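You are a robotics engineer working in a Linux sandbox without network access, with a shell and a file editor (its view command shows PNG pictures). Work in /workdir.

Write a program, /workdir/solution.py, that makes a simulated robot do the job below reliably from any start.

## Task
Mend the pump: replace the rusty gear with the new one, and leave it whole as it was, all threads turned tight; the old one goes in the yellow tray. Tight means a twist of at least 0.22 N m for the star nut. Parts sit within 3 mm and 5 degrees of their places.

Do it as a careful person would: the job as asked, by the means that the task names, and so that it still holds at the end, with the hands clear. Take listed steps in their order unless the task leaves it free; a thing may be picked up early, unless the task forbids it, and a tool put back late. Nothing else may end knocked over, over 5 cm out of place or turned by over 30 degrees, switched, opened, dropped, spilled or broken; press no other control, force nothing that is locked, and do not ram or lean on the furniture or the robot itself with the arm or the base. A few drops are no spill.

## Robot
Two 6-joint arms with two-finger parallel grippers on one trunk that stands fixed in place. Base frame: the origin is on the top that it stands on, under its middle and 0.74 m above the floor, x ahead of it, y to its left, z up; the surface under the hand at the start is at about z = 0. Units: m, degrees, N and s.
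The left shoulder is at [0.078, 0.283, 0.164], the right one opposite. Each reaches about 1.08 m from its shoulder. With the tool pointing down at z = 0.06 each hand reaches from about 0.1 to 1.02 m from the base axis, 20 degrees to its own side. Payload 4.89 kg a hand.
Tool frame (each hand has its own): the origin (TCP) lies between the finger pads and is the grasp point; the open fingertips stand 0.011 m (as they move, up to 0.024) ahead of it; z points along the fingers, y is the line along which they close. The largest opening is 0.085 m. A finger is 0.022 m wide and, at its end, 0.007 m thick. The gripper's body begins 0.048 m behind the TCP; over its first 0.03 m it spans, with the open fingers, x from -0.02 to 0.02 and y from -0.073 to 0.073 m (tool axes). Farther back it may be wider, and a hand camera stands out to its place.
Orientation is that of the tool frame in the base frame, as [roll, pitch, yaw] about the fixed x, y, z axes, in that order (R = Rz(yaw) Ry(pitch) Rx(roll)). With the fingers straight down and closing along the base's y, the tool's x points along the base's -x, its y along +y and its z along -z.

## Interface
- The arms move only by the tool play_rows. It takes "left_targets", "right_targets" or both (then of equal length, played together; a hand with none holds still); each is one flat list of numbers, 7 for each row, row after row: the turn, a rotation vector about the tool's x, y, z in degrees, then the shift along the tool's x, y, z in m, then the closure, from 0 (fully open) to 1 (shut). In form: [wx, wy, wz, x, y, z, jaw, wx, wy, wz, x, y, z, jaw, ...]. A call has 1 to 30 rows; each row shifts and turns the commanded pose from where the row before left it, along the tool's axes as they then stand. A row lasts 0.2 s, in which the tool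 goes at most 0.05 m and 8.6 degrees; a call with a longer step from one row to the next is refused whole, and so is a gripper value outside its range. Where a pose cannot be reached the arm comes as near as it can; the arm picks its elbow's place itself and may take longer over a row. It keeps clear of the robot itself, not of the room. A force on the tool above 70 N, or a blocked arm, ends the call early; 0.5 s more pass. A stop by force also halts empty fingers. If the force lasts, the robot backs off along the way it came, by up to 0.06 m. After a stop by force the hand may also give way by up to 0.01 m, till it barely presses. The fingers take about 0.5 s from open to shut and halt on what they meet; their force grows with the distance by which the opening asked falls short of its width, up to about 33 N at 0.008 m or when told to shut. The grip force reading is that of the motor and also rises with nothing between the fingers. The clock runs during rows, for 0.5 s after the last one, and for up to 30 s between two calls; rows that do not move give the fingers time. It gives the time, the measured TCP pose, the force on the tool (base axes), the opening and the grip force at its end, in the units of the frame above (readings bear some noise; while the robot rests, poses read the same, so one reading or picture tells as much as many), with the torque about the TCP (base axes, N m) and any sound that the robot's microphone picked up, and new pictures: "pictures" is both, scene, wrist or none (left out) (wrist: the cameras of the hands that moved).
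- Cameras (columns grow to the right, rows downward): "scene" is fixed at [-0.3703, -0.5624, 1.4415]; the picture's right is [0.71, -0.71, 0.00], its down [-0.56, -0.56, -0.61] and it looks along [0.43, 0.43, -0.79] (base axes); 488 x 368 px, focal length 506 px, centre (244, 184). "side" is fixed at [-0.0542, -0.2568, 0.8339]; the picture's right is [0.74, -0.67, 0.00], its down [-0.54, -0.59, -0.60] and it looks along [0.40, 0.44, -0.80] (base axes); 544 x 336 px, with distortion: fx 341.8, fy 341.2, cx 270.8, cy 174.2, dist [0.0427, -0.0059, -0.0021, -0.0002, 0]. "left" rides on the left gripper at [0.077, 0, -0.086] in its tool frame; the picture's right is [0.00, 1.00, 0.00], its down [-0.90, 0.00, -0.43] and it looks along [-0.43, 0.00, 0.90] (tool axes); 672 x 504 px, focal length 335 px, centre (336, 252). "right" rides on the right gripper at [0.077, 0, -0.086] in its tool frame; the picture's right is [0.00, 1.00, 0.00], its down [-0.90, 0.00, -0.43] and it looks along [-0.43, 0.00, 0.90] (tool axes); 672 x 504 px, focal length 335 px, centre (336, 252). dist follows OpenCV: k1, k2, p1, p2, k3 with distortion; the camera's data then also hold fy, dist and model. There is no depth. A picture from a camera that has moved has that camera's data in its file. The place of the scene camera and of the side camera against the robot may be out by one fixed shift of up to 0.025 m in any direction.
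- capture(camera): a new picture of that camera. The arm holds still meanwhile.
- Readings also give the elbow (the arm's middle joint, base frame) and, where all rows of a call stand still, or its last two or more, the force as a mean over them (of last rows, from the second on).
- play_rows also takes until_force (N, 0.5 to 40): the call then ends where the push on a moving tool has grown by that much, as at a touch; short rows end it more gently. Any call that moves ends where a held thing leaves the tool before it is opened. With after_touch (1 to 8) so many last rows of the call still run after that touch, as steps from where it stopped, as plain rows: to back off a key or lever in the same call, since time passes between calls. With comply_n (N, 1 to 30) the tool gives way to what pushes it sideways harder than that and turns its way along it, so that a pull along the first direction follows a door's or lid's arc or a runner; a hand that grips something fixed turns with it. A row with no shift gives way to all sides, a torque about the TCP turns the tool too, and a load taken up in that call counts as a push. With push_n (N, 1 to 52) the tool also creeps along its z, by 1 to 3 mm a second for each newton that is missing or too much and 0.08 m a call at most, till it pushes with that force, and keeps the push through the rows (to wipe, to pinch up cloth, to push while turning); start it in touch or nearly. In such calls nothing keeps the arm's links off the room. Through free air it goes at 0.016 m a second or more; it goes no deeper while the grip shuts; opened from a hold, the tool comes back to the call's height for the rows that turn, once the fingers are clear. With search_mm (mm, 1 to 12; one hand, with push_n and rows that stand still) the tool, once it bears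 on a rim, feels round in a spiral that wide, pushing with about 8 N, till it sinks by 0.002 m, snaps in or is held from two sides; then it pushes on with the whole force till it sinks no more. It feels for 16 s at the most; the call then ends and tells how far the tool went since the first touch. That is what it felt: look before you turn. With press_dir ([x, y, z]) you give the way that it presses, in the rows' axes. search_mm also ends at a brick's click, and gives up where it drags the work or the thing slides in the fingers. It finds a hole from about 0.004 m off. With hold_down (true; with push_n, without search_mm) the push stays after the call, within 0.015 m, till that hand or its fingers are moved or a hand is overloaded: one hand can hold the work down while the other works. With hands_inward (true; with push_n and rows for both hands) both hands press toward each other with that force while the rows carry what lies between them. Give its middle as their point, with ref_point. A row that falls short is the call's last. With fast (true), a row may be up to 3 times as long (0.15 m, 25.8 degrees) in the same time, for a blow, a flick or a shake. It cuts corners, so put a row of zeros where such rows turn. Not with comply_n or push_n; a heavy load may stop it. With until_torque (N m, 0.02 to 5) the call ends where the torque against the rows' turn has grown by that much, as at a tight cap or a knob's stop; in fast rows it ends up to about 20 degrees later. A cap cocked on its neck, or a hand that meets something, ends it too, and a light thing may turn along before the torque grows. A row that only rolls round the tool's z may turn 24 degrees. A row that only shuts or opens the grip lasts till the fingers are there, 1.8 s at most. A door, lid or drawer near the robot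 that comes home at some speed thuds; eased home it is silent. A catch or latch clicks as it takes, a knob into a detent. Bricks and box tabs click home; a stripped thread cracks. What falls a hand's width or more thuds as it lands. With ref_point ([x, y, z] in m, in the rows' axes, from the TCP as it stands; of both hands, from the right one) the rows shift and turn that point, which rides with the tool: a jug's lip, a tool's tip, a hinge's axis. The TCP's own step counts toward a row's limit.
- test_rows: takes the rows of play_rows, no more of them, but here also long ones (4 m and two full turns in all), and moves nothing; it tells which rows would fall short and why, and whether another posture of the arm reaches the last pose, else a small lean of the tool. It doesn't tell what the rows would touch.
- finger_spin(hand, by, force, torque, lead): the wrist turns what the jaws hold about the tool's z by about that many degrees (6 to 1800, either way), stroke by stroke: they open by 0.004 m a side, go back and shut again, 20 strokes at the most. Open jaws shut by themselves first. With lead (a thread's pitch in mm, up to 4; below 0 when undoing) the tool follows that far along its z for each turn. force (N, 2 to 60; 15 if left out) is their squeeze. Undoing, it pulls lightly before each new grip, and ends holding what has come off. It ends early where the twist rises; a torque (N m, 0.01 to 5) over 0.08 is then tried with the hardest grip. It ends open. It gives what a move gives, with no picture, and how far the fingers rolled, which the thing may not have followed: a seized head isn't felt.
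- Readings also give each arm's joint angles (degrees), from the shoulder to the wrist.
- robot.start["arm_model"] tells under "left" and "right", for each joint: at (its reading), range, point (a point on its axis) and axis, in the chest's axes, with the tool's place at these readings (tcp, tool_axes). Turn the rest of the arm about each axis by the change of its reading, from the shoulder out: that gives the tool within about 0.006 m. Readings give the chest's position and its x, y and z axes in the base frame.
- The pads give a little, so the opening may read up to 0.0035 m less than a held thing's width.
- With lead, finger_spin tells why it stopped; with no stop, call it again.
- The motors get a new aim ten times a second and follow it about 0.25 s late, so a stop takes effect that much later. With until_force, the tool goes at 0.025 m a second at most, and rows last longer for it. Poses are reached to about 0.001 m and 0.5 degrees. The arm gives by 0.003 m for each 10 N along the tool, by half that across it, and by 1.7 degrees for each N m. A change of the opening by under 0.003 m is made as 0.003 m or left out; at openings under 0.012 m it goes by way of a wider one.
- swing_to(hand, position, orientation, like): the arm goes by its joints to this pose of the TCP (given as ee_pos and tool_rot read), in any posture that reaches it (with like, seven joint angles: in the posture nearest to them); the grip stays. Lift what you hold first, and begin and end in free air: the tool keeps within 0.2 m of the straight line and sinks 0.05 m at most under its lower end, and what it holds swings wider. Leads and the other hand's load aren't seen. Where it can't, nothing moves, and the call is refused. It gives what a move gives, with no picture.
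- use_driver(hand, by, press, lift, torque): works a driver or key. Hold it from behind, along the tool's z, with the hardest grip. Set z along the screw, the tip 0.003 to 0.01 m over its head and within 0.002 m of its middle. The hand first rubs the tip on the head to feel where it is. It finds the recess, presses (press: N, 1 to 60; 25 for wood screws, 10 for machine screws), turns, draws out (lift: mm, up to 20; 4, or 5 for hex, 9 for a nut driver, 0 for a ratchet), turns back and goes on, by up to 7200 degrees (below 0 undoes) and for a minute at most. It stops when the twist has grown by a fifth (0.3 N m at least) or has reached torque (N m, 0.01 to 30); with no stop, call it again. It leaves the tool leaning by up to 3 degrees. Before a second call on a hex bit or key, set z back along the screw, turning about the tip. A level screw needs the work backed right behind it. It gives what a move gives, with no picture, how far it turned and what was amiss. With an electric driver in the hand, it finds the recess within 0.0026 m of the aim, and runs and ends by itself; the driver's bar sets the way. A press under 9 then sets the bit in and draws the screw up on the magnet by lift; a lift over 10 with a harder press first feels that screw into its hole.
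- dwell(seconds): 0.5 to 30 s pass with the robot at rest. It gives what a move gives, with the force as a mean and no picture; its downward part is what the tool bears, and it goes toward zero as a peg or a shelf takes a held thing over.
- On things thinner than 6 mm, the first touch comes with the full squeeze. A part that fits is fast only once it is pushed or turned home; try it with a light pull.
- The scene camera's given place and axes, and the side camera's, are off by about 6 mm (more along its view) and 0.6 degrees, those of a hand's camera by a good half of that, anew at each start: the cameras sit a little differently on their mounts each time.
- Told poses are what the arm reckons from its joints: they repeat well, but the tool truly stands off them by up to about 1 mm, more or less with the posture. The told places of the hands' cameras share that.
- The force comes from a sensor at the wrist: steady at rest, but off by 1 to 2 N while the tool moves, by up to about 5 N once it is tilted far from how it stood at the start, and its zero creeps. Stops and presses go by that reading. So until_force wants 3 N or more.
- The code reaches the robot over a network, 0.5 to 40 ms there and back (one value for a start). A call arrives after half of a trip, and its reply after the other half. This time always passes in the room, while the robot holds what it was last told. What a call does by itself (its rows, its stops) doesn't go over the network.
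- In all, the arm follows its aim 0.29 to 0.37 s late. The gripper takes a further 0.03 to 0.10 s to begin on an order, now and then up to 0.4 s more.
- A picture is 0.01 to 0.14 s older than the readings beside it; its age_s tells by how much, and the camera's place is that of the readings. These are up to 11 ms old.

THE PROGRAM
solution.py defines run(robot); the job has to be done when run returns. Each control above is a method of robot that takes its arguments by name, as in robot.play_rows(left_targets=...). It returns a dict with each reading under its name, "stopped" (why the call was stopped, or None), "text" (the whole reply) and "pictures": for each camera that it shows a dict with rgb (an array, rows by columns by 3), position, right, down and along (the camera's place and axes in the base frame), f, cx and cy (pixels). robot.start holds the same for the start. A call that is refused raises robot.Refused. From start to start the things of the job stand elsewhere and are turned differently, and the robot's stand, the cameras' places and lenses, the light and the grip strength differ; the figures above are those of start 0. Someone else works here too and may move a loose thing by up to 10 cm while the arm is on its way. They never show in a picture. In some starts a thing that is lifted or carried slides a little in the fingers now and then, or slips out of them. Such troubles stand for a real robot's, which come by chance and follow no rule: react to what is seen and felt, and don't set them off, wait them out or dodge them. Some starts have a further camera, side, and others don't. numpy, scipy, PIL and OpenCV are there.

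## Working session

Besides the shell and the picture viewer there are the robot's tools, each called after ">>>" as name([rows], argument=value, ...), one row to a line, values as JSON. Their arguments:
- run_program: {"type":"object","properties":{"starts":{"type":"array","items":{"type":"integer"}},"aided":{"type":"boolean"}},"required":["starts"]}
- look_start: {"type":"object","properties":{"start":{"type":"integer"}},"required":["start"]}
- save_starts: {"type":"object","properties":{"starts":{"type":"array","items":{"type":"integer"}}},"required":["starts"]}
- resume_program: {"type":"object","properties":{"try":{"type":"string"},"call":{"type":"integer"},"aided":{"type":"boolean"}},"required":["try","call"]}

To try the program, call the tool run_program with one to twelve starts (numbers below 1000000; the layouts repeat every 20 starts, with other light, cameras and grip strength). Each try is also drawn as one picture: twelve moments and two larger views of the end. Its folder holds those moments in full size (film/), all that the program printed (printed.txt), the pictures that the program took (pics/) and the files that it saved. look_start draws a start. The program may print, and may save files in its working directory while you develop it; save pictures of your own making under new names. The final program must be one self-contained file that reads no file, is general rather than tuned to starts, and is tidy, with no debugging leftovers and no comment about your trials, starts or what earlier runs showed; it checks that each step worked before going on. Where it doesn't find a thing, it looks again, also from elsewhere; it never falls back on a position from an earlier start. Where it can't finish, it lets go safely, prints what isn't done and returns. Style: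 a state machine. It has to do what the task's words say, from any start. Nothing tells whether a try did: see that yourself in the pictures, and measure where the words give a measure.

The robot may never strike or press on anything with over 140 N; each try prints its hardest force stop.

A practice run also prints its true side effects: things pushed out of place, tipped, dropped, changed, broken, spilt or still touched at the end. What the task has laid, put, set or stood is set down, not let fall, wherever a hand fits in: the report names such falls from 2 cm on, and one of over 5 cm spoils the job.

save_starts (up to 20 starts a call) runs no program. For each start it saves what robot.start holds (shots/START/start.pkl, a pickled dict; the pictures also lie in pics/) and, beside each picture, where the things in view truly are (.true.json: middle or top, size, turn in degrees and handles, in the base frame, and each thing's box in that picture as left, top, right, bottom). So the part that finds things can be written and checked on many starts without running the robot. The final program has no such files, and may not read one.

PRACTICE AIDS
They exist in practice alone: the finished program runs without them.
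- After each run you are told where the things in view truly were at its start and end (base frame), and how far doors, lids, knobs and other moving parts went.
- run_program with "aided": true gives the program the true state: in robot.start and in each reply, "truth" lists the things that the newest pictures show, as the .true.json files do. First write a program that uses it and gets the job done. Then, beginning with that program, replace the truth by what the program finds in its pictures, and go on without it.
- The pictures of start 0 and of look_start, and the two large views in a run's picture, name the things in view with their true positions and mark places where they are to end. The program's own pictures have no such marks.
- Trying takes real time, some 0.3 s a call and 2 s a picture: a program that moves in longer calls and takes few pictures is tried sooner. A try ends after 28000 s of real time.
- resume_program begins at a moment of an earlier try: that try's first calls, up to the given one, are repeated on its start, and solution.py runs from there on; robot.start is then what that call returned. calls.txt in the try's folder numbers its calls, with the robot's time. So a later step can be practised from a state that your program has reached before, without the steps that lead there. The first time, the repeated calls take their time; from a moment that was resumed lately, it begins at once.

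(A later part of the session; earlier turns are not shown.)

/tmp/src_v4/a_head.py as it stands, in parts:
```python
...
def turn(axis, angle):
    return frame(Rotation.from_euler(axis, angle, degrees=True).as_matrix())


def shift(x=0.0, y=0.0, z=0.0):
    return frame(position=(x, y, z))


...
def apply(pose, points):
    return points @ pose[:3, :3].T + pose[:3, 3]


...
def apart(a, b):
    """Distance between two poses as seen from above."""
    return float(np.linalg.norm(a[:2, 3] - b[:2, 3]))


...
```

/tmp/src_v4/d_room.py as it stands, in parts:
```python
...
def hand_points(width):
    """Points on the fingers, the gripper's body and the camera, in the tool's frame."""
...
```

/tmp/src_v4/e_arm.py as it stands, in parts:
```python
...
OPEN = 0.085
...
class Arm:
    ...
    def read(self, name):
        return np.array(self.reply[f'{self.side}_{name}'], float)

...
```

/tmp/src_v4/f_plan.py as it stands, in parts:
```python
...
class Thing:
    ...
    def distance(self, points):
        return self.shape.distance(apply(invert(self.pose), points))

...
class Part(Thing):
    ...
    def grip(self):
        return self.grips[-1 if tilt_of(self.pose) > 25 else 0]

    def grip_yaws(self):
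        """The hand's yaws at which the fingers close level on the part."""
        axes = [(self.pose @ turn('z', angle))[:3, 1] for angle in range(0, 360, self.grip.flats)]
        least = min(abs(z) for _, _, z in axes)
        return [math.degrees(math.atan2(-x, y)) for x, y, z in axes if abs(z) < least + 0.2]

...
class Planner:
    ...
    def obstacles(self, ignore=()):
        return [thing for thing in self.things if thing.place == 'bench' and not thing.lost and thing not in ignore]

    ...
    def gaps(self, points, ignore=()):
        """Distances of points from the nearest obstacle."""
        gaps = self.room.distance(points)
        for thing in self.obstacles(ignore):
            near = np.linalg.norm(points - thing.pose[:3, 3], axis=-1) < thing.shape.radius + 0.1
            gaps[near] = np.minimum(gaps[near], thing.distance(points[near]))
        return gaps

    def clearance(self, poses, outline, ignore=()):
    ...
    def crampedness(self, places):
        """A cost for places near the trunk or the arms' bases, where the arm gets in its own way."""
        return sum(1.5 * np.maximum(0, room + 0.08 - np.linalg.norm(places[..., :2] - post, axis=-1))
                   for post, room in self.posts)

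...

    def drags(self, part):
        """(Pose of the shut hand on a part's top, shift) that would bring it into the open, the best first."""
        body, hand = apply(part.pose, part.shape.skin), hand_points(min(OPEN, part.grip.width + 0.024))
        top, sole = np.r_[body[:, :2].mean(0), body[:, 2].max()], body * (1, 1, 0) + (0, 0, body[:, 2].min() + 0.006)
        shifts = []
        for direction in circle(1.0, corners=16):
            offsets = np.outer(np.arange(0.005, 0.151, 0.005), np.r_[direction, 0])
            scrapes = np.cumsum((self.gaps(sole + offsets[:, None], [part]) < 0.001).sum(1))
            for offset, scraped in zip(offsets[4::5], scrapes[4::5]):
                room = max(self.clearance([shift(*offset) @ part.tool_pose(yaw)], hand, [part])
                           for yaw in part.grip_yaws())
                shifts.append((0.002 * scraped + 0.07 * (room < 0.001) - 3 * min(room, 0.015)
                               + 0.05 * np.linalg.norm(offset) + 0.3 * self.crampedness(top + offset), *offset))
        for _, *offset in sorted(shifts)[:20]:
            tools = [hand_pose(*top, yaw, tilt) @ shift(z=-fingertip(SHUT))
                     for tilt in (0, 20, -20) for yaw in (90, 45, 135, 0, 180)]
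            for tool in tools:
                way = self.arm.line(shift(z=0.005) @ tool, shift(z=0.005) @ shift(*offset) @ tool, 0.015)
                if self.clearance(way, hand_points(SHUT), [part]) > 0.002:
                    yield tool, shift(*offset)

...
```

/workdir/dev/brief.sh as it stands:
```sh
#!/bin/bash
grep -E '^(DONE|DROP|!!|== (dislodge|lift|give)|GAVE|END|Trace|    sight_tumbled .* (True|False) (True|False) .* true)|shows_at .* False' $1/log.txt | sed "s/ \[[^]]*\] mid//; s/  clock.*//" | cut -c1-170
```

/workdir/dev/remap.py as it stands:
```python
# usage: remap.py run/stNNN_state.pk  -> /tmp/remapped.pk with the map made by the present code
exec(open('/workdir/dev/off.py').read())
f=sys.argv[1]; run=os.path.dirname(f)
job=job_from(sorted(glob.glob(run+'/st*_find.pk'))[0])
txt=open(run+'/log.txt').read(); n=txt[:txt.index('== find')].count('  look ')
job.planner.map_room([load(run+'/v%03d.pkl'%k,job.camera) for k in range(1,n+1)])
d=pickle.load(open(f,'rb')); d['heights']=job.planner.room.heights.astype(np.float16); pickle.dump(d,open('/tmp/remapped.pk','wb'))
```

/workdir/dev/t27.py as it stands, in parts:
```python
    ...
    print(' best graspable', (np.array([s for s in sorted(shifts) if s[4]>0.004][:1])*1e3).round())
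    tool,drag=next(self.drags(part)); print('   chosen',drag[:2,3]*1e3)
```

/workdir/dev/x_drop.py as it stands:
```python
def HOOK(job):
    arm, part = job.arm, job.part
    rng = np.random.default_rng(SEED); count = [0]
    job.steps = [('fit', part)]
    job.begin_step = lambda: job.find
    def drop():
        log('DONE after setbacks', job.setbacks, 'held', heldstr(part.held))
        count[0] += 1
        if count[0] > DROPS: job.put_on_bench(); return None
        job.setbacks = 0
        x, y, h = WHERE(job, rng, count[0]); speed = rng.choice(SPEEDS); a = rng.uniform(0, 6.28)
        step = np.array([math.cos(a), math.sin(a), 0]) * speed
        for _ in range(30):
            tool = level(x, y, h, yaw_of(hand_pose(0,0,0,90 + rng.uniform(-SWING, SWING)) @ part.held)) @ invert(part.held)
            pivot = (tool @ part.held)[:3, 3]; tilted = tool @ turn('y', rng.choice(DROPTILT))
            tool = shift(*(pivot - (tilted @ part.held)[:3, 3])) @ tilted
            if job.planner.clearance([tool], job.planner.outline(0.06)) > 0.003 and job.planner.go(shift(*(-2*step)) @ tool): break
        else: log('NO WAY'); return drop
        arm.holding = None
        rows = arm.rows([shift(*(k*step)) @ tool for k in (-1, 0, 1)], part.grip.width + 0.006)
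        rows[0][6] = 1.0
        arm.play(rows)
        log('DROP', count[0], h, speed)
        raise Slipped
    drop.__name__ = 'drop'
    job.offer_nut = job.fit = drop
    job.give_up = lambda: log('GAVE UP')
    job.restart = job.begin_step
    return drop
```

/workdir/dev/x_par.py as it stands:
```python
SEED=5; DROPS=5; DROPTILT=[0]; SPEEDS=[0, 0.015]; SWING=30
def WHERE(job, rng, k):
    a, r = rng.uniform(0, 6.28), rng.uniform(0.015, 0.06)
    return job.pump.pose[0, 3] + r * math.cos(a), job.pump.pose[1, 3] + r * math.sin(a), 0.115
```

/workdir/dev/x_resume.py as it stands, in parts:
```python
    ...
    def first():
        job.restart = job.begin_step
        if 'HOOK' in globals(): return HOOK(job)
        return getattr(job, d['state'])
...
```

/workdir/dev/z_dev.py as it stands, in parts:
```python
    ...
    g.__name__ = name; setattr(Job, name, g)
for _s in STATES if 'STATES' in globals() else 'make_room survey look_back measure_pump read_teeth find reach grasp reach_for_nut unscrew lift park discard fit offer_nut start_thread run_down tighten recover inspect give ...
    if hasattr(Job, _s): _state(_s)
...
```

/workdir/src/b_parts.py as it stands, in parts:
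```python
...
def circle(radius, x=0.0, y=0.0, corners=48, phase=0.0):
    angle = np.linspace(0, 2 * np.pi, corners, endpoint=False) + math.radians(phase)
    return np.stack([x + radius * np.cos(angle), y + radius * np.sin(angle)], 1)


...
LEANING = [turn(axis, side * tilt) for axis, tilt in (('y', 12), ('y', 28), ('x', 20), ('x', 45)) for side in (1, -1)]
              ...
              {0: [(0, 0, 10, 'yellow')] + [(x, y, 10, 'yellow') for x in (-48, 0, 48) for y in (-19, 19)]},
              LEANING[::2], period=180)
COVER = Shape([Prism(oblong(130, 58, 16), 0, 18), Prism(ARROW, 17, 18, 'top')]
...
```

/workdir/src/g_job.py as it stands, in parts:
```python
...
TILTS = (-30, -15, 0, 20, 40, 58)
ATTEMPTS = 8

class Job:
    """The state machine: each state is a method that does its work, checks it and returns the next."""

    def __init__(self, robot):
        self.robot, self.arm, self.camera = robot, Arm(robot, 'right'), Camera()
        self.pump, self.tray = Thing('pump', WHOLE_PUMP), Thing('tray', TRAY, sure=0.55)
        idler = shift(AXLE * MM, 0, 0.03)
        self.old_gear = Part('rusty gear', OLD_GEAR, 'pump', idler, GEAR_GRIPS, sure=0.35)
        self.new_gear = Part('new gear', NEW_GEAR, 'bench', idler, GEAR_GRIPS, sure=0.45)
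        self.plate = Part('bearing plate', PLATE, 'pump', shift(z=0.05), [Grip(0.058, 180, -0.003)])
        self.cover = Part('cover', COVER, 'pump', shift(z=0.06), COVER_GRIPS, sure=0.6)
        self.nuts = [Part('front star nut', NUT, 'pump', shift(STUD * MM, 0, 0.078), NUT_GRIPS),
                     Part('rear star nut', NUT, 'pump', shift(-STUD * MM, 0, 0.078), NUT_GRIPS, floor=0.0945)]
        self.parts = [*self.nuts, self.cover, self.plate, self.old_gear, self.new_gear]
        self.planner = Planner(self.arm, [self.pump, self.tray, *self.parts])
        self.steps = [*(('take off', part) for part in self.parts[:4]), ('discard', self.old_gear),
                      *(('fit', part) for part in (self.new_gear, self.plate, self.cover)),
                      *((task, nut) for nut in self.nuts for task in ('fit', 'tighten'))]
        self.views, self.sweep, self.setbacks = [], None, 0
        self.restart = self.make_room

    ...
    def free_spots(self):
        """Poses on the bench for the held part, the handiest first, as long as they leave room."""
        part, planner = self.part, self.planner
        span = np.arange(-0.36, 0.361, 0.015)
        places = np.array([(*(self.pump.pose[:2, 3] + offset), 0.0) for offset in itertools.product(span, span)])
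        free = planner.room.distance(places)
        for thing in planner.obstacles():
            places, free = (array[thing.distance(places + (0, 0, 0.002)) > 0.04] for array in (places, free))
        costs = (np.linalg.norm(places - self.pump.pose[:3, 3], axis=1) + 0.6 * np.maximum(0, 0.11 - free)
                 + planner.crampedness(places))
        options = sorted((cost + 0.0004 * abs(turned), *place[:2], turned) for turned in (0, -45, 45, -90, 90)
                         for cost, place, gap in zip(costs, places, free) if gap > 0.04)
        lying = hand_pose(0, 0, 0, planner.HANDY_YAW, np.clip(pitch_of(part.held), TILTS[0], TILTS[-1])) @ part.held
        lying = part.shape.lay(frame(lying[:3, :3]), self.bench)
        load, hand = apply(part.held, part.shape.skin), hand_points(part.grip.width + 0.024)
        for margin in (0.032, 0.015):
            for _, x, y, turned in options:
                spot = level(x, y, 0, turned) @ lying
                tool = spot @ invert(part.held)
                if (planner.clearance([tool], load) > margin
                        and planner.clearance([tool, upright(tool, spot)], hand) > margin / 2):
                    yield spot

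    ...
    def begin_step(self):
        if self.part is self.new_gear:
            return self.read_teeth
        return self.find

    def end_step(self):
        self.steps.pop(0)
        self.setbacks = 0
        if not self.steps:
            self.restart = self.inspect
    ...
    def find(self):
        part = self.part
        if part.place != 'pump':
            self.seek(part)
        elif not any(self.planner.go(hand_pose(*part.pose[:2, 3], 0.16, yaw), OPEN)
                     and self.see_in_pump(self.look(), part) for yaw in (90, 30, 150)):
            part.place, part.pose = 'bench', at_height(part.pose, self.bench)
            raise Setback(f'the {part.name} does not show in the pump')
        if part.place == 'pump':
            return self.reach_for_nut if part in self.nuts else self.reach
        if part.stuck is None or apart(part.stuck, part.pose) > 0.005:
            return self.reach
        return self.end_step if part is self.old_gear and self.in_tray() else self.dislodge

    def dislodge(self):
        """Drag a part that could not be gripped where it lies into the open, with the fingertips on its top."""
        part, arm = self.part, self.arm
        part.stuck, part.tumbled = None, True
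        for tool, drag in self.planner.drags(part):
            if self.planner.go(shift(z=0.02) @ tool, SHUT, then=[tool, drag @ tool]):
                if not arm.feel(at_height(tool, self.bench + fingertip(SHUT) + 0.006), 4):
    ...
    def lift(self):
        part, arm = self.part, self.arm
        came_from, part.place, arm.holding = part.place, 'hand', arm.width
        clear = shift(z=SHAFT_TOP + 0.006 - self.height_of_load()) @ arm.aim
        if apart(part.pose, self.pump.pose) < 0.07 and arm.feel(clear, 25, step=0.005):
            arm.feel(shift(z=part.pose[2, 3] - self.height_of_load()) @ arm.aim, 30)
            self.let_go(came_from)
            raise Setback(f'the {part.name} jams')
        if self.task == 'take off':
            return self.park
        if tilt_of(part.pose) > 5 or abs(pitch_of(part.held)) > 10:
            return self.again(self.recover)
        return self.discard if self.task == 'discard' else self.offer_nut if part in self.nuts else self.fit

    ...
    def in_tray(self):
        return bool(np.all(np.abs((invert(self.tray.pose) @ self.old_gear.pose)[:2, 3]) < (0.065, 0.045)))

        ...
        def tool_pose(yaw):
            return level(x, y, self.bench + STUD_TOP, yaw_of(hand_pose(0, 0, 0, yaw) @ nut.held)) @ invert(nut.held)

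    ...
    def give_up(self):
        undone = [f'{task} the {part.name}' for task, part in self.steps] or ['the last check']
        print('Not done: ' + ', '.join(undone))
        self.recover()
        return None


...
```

```bash
cd /workdir; dev/brief.sh runs/039_start54; grep "push_n" runs/039_start54/log.txt | sed 's/{.*}//' | cut -c1-150; python3 dev/t27.py runs/039_start54 cover | grep -v "^ \[" | head -24
```

```text
DONE after setbacks 0 held [ -0.3   0.1 -22.9 180.    0.3]
DROP 1 0.115 0.0
    sight_tumbled cover True True [288.5  11.1  19.8] true [0.289, 0.012, 0.02] -133.0 24
    shows_at rear star nut False [319.5 -20.1  -0.5  90.1   0. ] 0.14 true [0.324, -0.023, 0.011] 156.0 0
!!  Setback the fingers cannot get at the cover [261.9  51.1 199.7   0.  180. ]
    sight_tumbled cover True True [288.2  11.2  20.2] true [0.289, 0.012, 0.02] -133.0 24
== dislodge ('fit', 'cover')
    sight_tumbled cover True True [305.8  -3.2  14.9] true [0.306, -0.003, 0.015] -132.0 12
    shows_at rear star nut False [323.8 -23.6  -0.5  96.5   0. ] 0.02 true [0.341, -0.036, 0.011] 168.0 0
!!  Setback the fingers cannot get at the cover [285.2  13.5 199.4 126.6 179.8]
    sight_tumbled cover True True [305.7  -3.   14.3] true [0.306, -0.003, 0.015] -132.0 12
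== dislodge ('fit', 'cover')
    sight_tumbled cover True False [319.    5.8   8.2] true [0.32, 0.006, 0.009] -131.0 0
!!  Setback the fingers cannot get at the cover [304.1  -1.1 199.7   0.1 179.9]
    sight_tumbled cover True False [319.    5.7   8.1] true [0.32, 0.006, 0.009] -131.0 0
== dislodge ('fit', 'cover')
    sight_tumbled cover True False [311.  -15.8   8.2] true [0.312, -0.015, 0.009] -131.0 0
    shows_at rear star nut False [343.1 -38.1  -0.5 109.3   0. ] 0.07 true [0.348, -0.045, 0.011] 169.0 0
!!  Setback the fingers cannot get at the cover [318.6   6.2 200.  -53.3 179.8]
    sight_tumbled cover True False [310.7 -15.8   8.2] true [0.312, -0.015, 0.009] -131.0 0
== dislodge ('fit', 'cover')
    sight_tumbled cover True False [328.4   1.5   8.2] true [0.329, 0.002, 0.009] -131.0 0
!!  Setback the fingers cannot get at the cover [ 310.2  -16.1  199.8 -143.   179.7]
    sight_tumbled cover True False [328.4   1.6   8.3] true [0.329, 0.002, 0.009] -131.0 0
== dislodge ('fit', 'cover')
    sight_tumbled cover True False [311.8 -14.9   8.2] true [0.312, -0.015, 0.009] -131.0 0
!!  Setback the fingers cannot get at the cover [ 328.6    1.7  199.8 -127.   179.8]
    sight_tumbled cover True False [311.8 -14.8   8.2] true [0.312, -0.015, 0.009] -131.0 0
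== dislodge ('fit', 'cover')
    sight_tumbled cover True False [329.2   2.6   8.4] true [0.33, 0.003, 0.009] -131.0 0
!!  Setback the fingers cannot get at the cover [311.7 -14.8 199.5 180.  179.9]
GAVE UP
END real 1590 cpu 405 clock 991
    play 9  [306.8  -4.8  49.4  90.2   0.3] e [0. 0. 0.] F [-2.6  2.   8.5] Mz 0.00 w 0.0  
    play 9  [323.5  14.8  41.3  90.    0.3] e [0. 0. 0.] F [-3.8 -1.5  7.6] Mz -0.01 w 0.0  
    play 9  [311.1 -15.2  41.3  90.2   0.6] e [0. 0. 0.] F [ 1.8  5.7 11.6] Mz 0.02 w 0.0  
    play 9  [328.6   2.1  41.2  90.1   0.1] e [0. 0. 0.] F [-4.3 -3.7 12.5] Mz 0.01 w 0.0  
    play 9  [313.1 -14.2  41.2  90.1   0.6] e [0. 0. 0.] F [ 2.8  4.6 11.6] Mz 0.02 w 0.0  
    play 9  [330.1   3.4  41.3  90.1   0.1] e [0. 0. 0.] F [-4.1 -3.1 12.2] Mz 0.06 w 0.0  
/st019_dislodge.pk [ 285.   14.   12. -133.] 25.285550078524803
[[ 90.  18. -18.  33.  -8.   0.]
 best graspable [[186.  35. -35. 108.  11.   0.]]
   chosen [ 17.68 -17.68]
/st039_dislodge.pk [ 304.   -2.    5. -132.] 11.69072471402856
[[ 39.  18.  18.   5.  -9.   0.]
 best graspable [[ 867. -115.  -48.  441.    7.    4.]]
   chosen [17.68 17.68]
/st059_dislodge.pk [ 319.    6.   -1. -131.] 0.02231675972458551
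[[ 37. -10. -23.   8.  -7.   0.]
 best graspable [[471. -19. -46. 242.   5.   0.]]
   chosen [ -9.57 -23.1 ]
/st079_dislodge.pk [ 311.  -16.   -1. -131.] 0.022869830493194784
[[ 17.  18.  18.   4.  -2.   0.]
 best graspable [[ 968. -139.  -57.  500.   17.   19.]]
   chosen [17.68 17.68]
/st099_dislodge.pk [ 328.    2.   -1. -131.] 0.01862068692535576
[[ 24. -18. -18.   2.  -6.   0.]
 best graspable [[ 741. -139.  -57.  374.    5.    3.]]
   chosen [-17.68 -17.68]
/st119_dislodge.pk [ 312.  -15.   -1. -131.] 0.022015303097581835
[[ 27.  18.  18.  10.  -2.   0.]
 best graspable [[382. -46. -19. 196.   4.   0.]]
   chosen [17.68 17.68]
```

```bash
cd /workdir && python3 - <<'E'
p='src/f_plan.py'; s=open(p).read()
old=s[s.index("    def drags(self, part):"):s.index("        for _, *offset in sorted(shifts)[:20]:")]
new='''    def drags(self, part, dead_ends):
        """(Pose of the shut hand on a part's top, shift) that would bring it into the open, the best first."""
        body, hand = apply(part.pose, part.shape.skin), hand_points(min(OPEN, part.grip.width + 0.024))
        top, sole = np.r_[body[:, :2].mean(0), body[:, 2].max()], body * (1, 1, 0) + (0, 0, body[:, 2].min() + 0.006)
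        shifts = []
        for direction in circle(1.0, corners=16):
            offsets = np.outer(np.arange(0.005, 0.151, 0.005), np.r_[direction, 0])
            scrapes = np.cumsum((self.gaps(sole + offsets[:, None], [part]) < 0.001).sum(1))
            for offset, scraped in zip(offsets[4::5], scrapes[4::5]):
                room = max(self.clearance([shift(*offset) @ part.tool_pose(yaw)], hand, [part])
                           for yaw in part.grip_yaws())
                futile = (room < 0.001) + sum(apart(shift(*offset) @ part.pose, end) < 0.03 for end in dead_ends)
                shifts.append((0.002 * scraped + 0.07 * futile - 3 * min(room, 0.015)
                               + 0.05 * np.linalg.norm(offset) + 0.3 * self.crampedness(top + offset), *offset))
'''
s=s.replace(old,new); open(p,'w').write(s)

p='src/g_job.py'; s=open(p).read()
s=s.replace('''    """The state machine: each state is a method that does its work, checks it and returns the next."""
''','''    """The state machine: each state is a method that does its work, checks it and returns the next.

    make_room > survey > look_back > measure_pump, then the steps, each from begin_step to end_step:
        take off    find > reach > grasp > lift > park, or find > reach_for_nut > unscrew > lift > park
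        discard     find > reach > grasp > lift > discard
        fit         (read_teeth >) find > reach > grasp > lift > fit, or ... > lift > offer_nut > start_thread
        tighten     find > reach_for_nut > run_down > tighten
    and inspect at last.  A slip or a setback leads by recover to the step's beginning, a part that the
    fingers cannot get at to make_way and dislodge, and too many setbacks to give_up.
    """
''')
s=s.replace("ATTEMPTS = 8","ATTEMPTS = 12")
s=s.replace("self.views, self.sweep, self.setbacks = [], None, 0","self.views, self.sweep, self.setbacks, self.dead_ends = [], None, 0, []")
s=s.replace('''        if self.part is self.new_gear:
            return self.read_teeth
        return self.find

    def end_step(self):
        self.steps.pop(0)
        self.setbacks = 0
''','''        return self.read_teeth if self.steps[0] == ('fit', self.new_gear) else self.find

    def end_step(self):
        if self.task != 'move aside':
            self.setbacks, self.dead_ends = 0, []
        self.steps.pop(0)
''')
s=s.replace('''        return self.end_step if part is self.old_gear and self.in_tray() else self.dislodge

    def dislodge(self):
        """Drag a part that could not be gripped where it lies into the open, with the fingertips on its top."""
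        part, arm = self.part, self.arm
        part.stuck, part.tumbled = None, True
        for tool, drag in self.planner.drags(part):
''','''        return self.end_step if self.task == 'move aside' or self.task == 'discard' and self.in_tray() else self.make_way

    def make_way(self):
        """Have a loose part moved aside if it lies close to the one that could not be gripped."""
        body, loose = apply(self.part.pose, self.part.shape.skin), self.planner.obstacles([self.part])
        for _, other in self.steps:
            if other in loose and other.stuck is None and other.distance(body).min() < 0.04:
                self.part.stuck = None
                self.steps.insert(0, ('move aside', other))
                return self.begin_step
        return self.dislodge

    def dislodge(self):
        """Drag a part that could not be gripped where it lies into the open, with the fingertips on its top."""
        part, arm = self.part, self.arm
        part.tumbled = True
        for other in self.parts:
            other.stuck = None
        self.dead_ends.append(part.pose)
        for tool, drag in self.planner.drags(part, self.dead_ends):
''')
s=s.replace("""        if self.task == 'take off':
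            return self.park""","""        if self.task in ('take off', 'move aside'):
            return self.park""")
s=s.replace('''        for thing in planner.obstacles():
            places, free = (array[thing.distance(places + (0, 0, 0.002)) > 0.04] for array in (places, free))
''','''        for thing in planner.obstacles():
            berth = 0.13 if self.task == 'move aside' and thing is self.steps[1][1] else 0.04
            places, free = (array[thing.distance(places + (0, 0, 0.002)) > berth] for array in (places, free))
''')
open(p,'w').write(s)
E
grep -n "return self.end_step if self.task" src/g_job.py | awk '{print length($0)}'; sed -n '/def free_spots/,/yield spot/p' src/g_job.py | head -12
```

```text
125
    def free_spots(self):
        """Poses on the bench for the held part, the handiest first, as long as they leave room."""
        part, planner = self.part, self.planner
        span = np.arange(-0.36, 0.361, 0.015)
        places = np.array([(*(self.pump.pose[:2, 3] + offset), 0.0) for offset in itertools.product(span, span)])
        free = planner.room.distance(places)
        for thing in planner.obstacles():
            berth = 0.13 if self.task == 'move aside' and thing is self.steps[1][1] else 0.04
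            places, free = (array[thing.distance(places + (0, 0, 0.002)) > berth] for array in (places, free))
        costs = (np.linalg.norm(places - self.pump.pose[:3, 3], axis=1) + 0.6 * np.maximum(0, 0.11 - free)
                 + planner.crampedness(places))
        options = sorted((cost + 0.0004 * abs(turned), *place[:2], turned) for turned in (0, -45, 45, -90, 90)
```

```bash
cd /workdir && python3 - <<'E'
p='src/g_job.py'; s=open(p).read()
s=s.replace("""        return self.end_step if self.task == 'move aside' or self.task == 'discard' and self.in_tray() else self.make_way
""","""        may_stay = self.task == 'move aside' or (self.task == 'discard' and self.in_tray())
        return self.end_step if may_stay else self.make_way
""")
open(p,'w').write(s)
p='dev/x_drop.py'; s=open(p).read()
s=s.replace("job.steps = [('fit', part)]\n","job.steps = [('fit', part)] + [('fit', p) for p in job.parts if p is not part and p.place == 'bench' and p is not job.old_gear]\n")
s=s.replace("job.setbacks = 0\n","job.setbacks = 0; job.dead_ends = []\n")
open(p,'w').write(s)
E
sed -i 's/give_up dislodge/give_up dislodge make_way/' dev/z_dev.py; sed -i 's/(dislodge|lift|give)/(dislodge|lift|give|make_way)/' dev/brief.sh; sed -i 's/self.drags(part))/self.drags(part,[]))/' dev/t27.py; ./build.sh dev dev/x_resume.py dev/x_par.py dev/x_drop.py; awk 'length>120{print FILENAME": "FNR}' src/*.py
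```

```text
1884 solution.py
```

>>> resume_program(try="034_start54", call=276, aided=true)

```text
start 54: the program ran to its end; ended at 1756 s after 439 calls; force stops 0; side effects: none; picture: runs/040_start54/film.png
truly, at the start (base frame, m): drive gear middle [0.245, 0.118, 0.063], turned -90.0 degrees; new gear middle [0.093, -0.044, 0.02], turned 167.0 degrees; bearing plate middle [0.245, 0.1, 0.055], turned -90.0 degrees; pump cover middle [0.245, 0.1, 0.069], turned -90.0 degrees; star nut middle [0.245, 0.151, 0.089], turned -90.0 degrees; star nut middle [0.245, 0.049, 0.089], turned -90.0 degrees; yellow tray top [0.283, -0.158, 0.004], turned 76.0 degrees; repair tool box lid middle [0.589, -0.33, 0.167], turned to -0.0 degrees (shut 0.0, open 105.0); leaflet middle [0.483, 0.118, 0.133], turned -89.0 degrees; worn parts tray middle [0.283, -0.158, 0.013], turned 76.0 degrees; repair tool box middle [0.59, -0.33, 0.062], turned -90.0 degrees
truly, at the end (base frame, m): drive gear middle [0.245, 0.118, 0.063], turned -90.0 degrees; new gear middle [0.245, 0.082, 0.05], turned 135.0 degrees; bearing plate middle [0.245, 0.1, 0.055], turned -89.0 degrees; pump cover middle [0.11, 0.115, 0.009], turned -90.0 degrees; star nut middle [0.32, 0.235, 0.011], turned -150.0 degrees; star nut middle [0.321, -0.02, 0.011], turned -30.0 degrees; rusty gear middle [0.282, -0.158, 0.024], turned -76.0 degrees; yellow tray top [0.283, -0.158, 0.004], turned 76.0 degrees; worn parts tray middle [0.283, -0.158, 0.013], turned 76.0 degrees; leaflet middle [0.483, 0.118, 0.133], turned -89.0 degrees
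truly, parts that move: repair tool box lid turns from 0 (shut) to 105 (open) degrees: -0 at the start, -0 to -0 on the way, -0 at the end
drop: the cover slipped out of the fingers
reach: the fingers cannot get at the cover
reach: the fingers cannot get at the cover
reach: the fingers cannot get at the cover
drop: the cover slipped out of the fingers
drop: the cover slipped out of the fingers
reach: the fingers cannot get at the cover
reach: the fingers cannot get at the cover
reach: the fingers cannot get at the cover
drop: the cover slipped out of the fingers
reach: the fingers cannot get at the cover
drop: the cover slipped out of the fingers
reach: the fingers cannot get at the cover
reach: the fingers cannot get at the cover
reach: the fingers cannot get at the cover
```

```bash
cd /workdir; dev/brief.sh runs/040_start54 | grep -v "^!!" | awk '!(/sight_tumbled/ && prev ~ /sight_tumbled/) {print} {prev=$0}' | cut -c1-120
```

```text
DONE after setbacks 0 held [ -0.3   0.1 -22.9 180.    0.3]
DROP 1 0.115 0.0
    sight_tumbled cover True True [294.7  17.   19.5] true [0.295, 0.017, 0.02] -131.0 24
    shows_at rear star nut False [319.5 -20.1  -0.5  90.1   0. ] 0.08 true [0.324, -0.024, 0.011] 162.0 0
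    sight_tumbled cover True True [294.7  17.   19.8] true [0.295, 0.017, 0.02] -131.0 24
== make_way ('fit', 'cover')
== lift ('move aside', 'front star nut')
    sight_tumbled cover True True [294.5  16.8  19.8] true [0.295, 0.017, 0.02] -131.0 24
== make_way ('fit', 'cover')
== lift ('move aside', 'rear star nut')
    sight_tumbled cover True True [294.6  17.1  19.8] true [0.295, 0.017, 0.02] -132.0 24
== make_way ('fit', 'cover')
== dislodge ('fit', 'cover')
    sight_tumbled cover True False [327.9  -9.6   8.2] true [0.329, -0.009, 0.009] -121.0 0
== lift ('fit', 'cover')
DONE after setbacks 4 held [  -0.     0.1  -22.4 -180.     0.2]
DROP 2 0.115 0.015
    sight_tumbled cover True True [121.  150.8  23. ] true [0.122, 0.151, 0.023] -84.0 167
== lift ('fit', 'cover')
    sight_tumbled cover True False [168.7 -28.5   8.3] true [0.169, -0.028, 0.009] 90.0 0
    shows_at front star nut False [138.5 114.8  -0.5 120.2   0. ] 0.07 true [0.121, 0.104, 0.011] 1.0 0
== lift ('fit', 'cover')
DONE after setbacks 1.5 held [  0.5   0.1 -22.2 180.    0.3]
DROP 3 0.115 0.015
    sight_tumbled cover True False [326.3 105.6   8.1] true [0.327, 0.106, 0.009] -106.0 0
== make_way ('fit', 'cover')
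== dislodge ('fit', 'cover')
    sight_tumbled cover True False [326.3 155.1   8.1] true [0.327, 0.155, 0.009] -106.0 0
== make_way ('fit', 'cover')
== lift ('move aside', 'rear star nut')
    sight_tumbled cover True False [326.6 155.    8.2] true [0.327, 0.155, 0.009] -106.0 0
== make_way ('fit', 'cover')
== dislodge ('fit', 'cover')
    sight_tumbled cover True False [327.5 205.    8.1] true [0.328, 0.205, 0.009] -106.0 0
== lift ('fit', 'cover')
DONE after setbacks 4 held [   0.     0.1  -22.7 -179.9    0.1]
DROP 4 0.115 0.0
    sight_tumbled cover True True [342.1  68.1   9.1] true [0.343, 0.068, 0.009] -94.0 180
== make_way ('fit', 'cover')
== dislodge ('fit', 'cover')
    sight_tumbled cover True True [314.    0.3   8.8] true [0.314, 0.001, 0.009] -94.0 180
== lift ('fit', 'cover')
    sight_tumbled cover True True [304.5 -29.9  64.5] true [0.305, -0.03, 0.065] -89.0 90
== lift ('fit', 'cover')
== lift ('fit', 'cover')
DONE after setbacks 3.0 held [   0.1    0.   -21.3 -179.9    0.1]
DROP 5 0.115 0.015
    sight_tumbled cover True False [112.5 -11.2   8.3] true [0.113, -0.011, 0.009] 98.0 0
    shows_at rear star nut False [199.  -35.6  -0.5 150.7   0. ] 0.09 true [0.204, -0.048, 0.011] -144.0 0
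    sight_tumbled cover True False [113.  -11.    8.2] true [0.113, -0.011, 0.009] 98.0 0
== make_way ('fit', 'cover')
== lift ('move aside', 'front star nut')
    sight_tumbled cover True False [112.8 -11.    8.2] true [0.113, -0.011, 0.009] 98.0 0
== make_way ('fit', 'cover')
== lift ('move aside', 'rear star nut')
    sight_tumbled cover True False [112.8 -11.1   8.2] true [0.113, -0.011, 0.009] 98.0 0
== make_way ('fit', 'cover')
== dislodge ('fit', 'cover')
    sight_tumbled cover True False [181.7 -38.9   8. ] true [0.182, -0.039, 0.009] 98.0 0
== lift ('fit', 'cover')
DONE after setbacks 4 held [  0.5   0.  -21.4 180.    0.3]
END real 2155 cpu 750 clock 1756
```

```bash
cd /workdir && grep -h "bearing plate .* true \[" runs/*/log.txt | awk '{print $NF}' | sort -n | uniq -c | tr '\n' ';'; echo; grep -h "gear .* true \[" runs/*/log.txt | awk '{print int($NF/15)*15}' | sort -n | uniq -c | tr '\n' ';'
```

```text
    701 0;      4 10;      2 14;      4 18;      2 20;      4 34;
    719 0;     26 60;     31 90;     57 120;
```

```bash
cd /workdir && python3 - <<'E'
p='src/b_parts.py'; s=open(p).read()
s=s.replace("              LEANING[::2], period=180)","              LEANING[::2] + [turn('x', 75)], period=180)")
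open(p,'w').write(s)
E
sed -i 's/SEED=5; DROPS=5/SEED=8; DROPS=6/' dev/x_par.py; python3 dev/remap.py runs/034_start63/st318_fit.pk && python3 dev/mkresume.py /tmp/remapped.pk && ./build.sh dev dev/x_resume.py dev/x_par.py dev/x_drop.py
```

```text
318 fit
1884 solution.py
```

>>> resume_program(try="034_start63", call=318, aided=true)

```text
start 63: the program ran to its end; ended at 997 s after 242 calls; force stops 0; side effects: none; picture: runs/041_start63/film.png
truly, at the start (base frame, m): drive gear middle [0.195, 0.168, 0.063], turned -90.0 degrees; new gear middle [0.059, 0.118, 0.02], turned -6.0 degrees; bearing plate middle [0.195, 0.15, 0.055], turned -90.0 degrees; pump cover middle [0.195, 0.15, 0.069], turned -90.0 degrees; star nut middle [0.195, 0.201, 0.089], turned -90.0 degrees; star nut middle [0.195, 0.099, 0.089], turned -90.0 degrees; yellow tray top [0.215, -0.21, 0.004], turned -90.0 degrees; repair tool box lid middle [0.539, -0.28, 0.167], turned to -0.0 degrees (shut 0.0, open 105.0); repair tool box middle [0.54, -0.28, 0.062], turned -90.0 degrees; worn parts tray middle [0.215, -0.21, 0.013], turned -90.0 degrees
truly, at the end (base frame, m): 
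truly, parts that move: repair tool box lid turns from 0 (shut) to 105 (open) degrees: -0 at the start, -0 to -0 on the way, -0 at the end
drop: the bearing plate slipped out of the fingers
reach: the fingers cannot get at the bearing plate
drop: the bearing plate slipped out of the fingers
reach: the fingers cannot get at the bearing plate
drop: the bearing plate slipped out of the fingers
drop: the bearing plate slipped out of the fingers
reach: the fingers cannot get at the bearing plate
reach: the fingers cannot get at the bearing plate
reach: the fingers cannot get at the bearing plate
reach: the fingers cannot get at the bearing plate
reach: the fingers cannot get at the bearing plate
reach: the fingers cannot get at the bearing plate
reach: the fingers cannot get at the bearing plate
reach: the fingers cannot get at the bearing plate
reach: the fingers cannot get at the bearing plate
reach: the fingers cannot get at the bearing plate
reach: the fingers cannot get at the bearing plate
```

```bash
cd /workdir; dev/brief.sh runs/041_start63 | grep -v "^!!" | grep -v make_way | awk '!(/sight_tumbled/ && prev ~ /sight_tumbled/) {print} {prev=$0}' | cut -c1-120 | head -40; ls runs/041_start63/v*.pkl | tail -1
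```

```text
DONE after setbacks 0 held [ -0.5   0.  -19.3 179.9   0. ]
DROP 1 0.115 0.0
    sight_tumbled bearing plate True True [122.  199.4  10.8] true [0.122, 0.199, 0.011] -96.0 12
== dislodge ('fit', 'bearing plate')
    sight_tumbled bearing plate True False [ 76.3 156.5   4.7] true [0.077, 0.156, 0.005] -95.0 0
== lift ('fit', 'bearing plate')
DONE after setbacks 2 held [ -0.4  -0.  -21.4 180.    0.3]
DROP 2 0.115 0.0
    sight_tumbled bearing plate True False [110.4 199.5   4.4] true [0.111, 0.199, 0.005] -88.0 0
== dislodge ('fit', 'bearing plate')
    sight_tumbled bearing plate True False [ 72.3 112.1   4.2] true [0.073, 0.112, 0.005] -88.0 0
== lift ('fit', 'bearing plate')
== lift ('fit', 'bearing plate')
DONE after setbacks 2.5 held [  -0.2   -0.   -21.4 -180.     0. ]
DROP 3 0.115 0.015
    sight_tumbled bearing plate True False [ 74.2 151.5   4.5] true [0.075, 0.152, 0.005] -108.0 180
== lift ('fit', 'bearing plate')
DONE after setbacks 1 held [  -0.6    0.   -21.7 -179.9    0.2]
DROP 4 0.115 0.0
== dislodge ('fit', 'bearing plate')
== dislodge ('fit', 'bearing plate')
== dislodge ('fit', 'bearing plate')
== dislodge ('fit', 'bearing plate')
== dislodge ('fit', 'bearing plate')
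== dislodge ('fit', 'bearing plate')
== dislodge ('fit', 'bearing plate')
== dislodge ('fit', 'bearing plate')
== dislodge ('fit', 'bearing plate')
== dislodge ('fit', 'bearing plate')
GAVE UP
END real 1571 cpu 294 clock 997
runs/041_start63/v061.pkl
```

```bash
cd /workdir; ls; ls runs | tail -8; wc -l src/*; cat build.sh; grep -n "DROP" runs/041_start63/log.txt
```

```text
__pycache__
build.sh
dev
pics
runs
shots
solution.py
src
start0
v
038_start123
038_start126
038_start127
038_start128
038_start129
039_start54
040_start54
041_start63
   93 src/a_head.py
  184 src/b_parts.py
  352 src/c_vision.py
   68 src/d_room.py
  160 src/e_arm.py
  193 src/f_plan.py
  703 src/g_job.py
 1753 total
#!/bin/bash
# build.sh [dev] [extra files]
cd /workdir
if [ "$1" = dev ]; then shift; cat src/[a-y]_*.py dev/z_dev.py "$@" > solution.py; else cat src/[a-y]_*.py > solution.py; fi
python3 -m py_compile solution.py && wc -l solution.py
4:DROP 1 0.115 0.0
57:DROP 2 0.115 0.0
140:DROP 3 0.115 0.015
169:DROP 4 0.115 0.0
```

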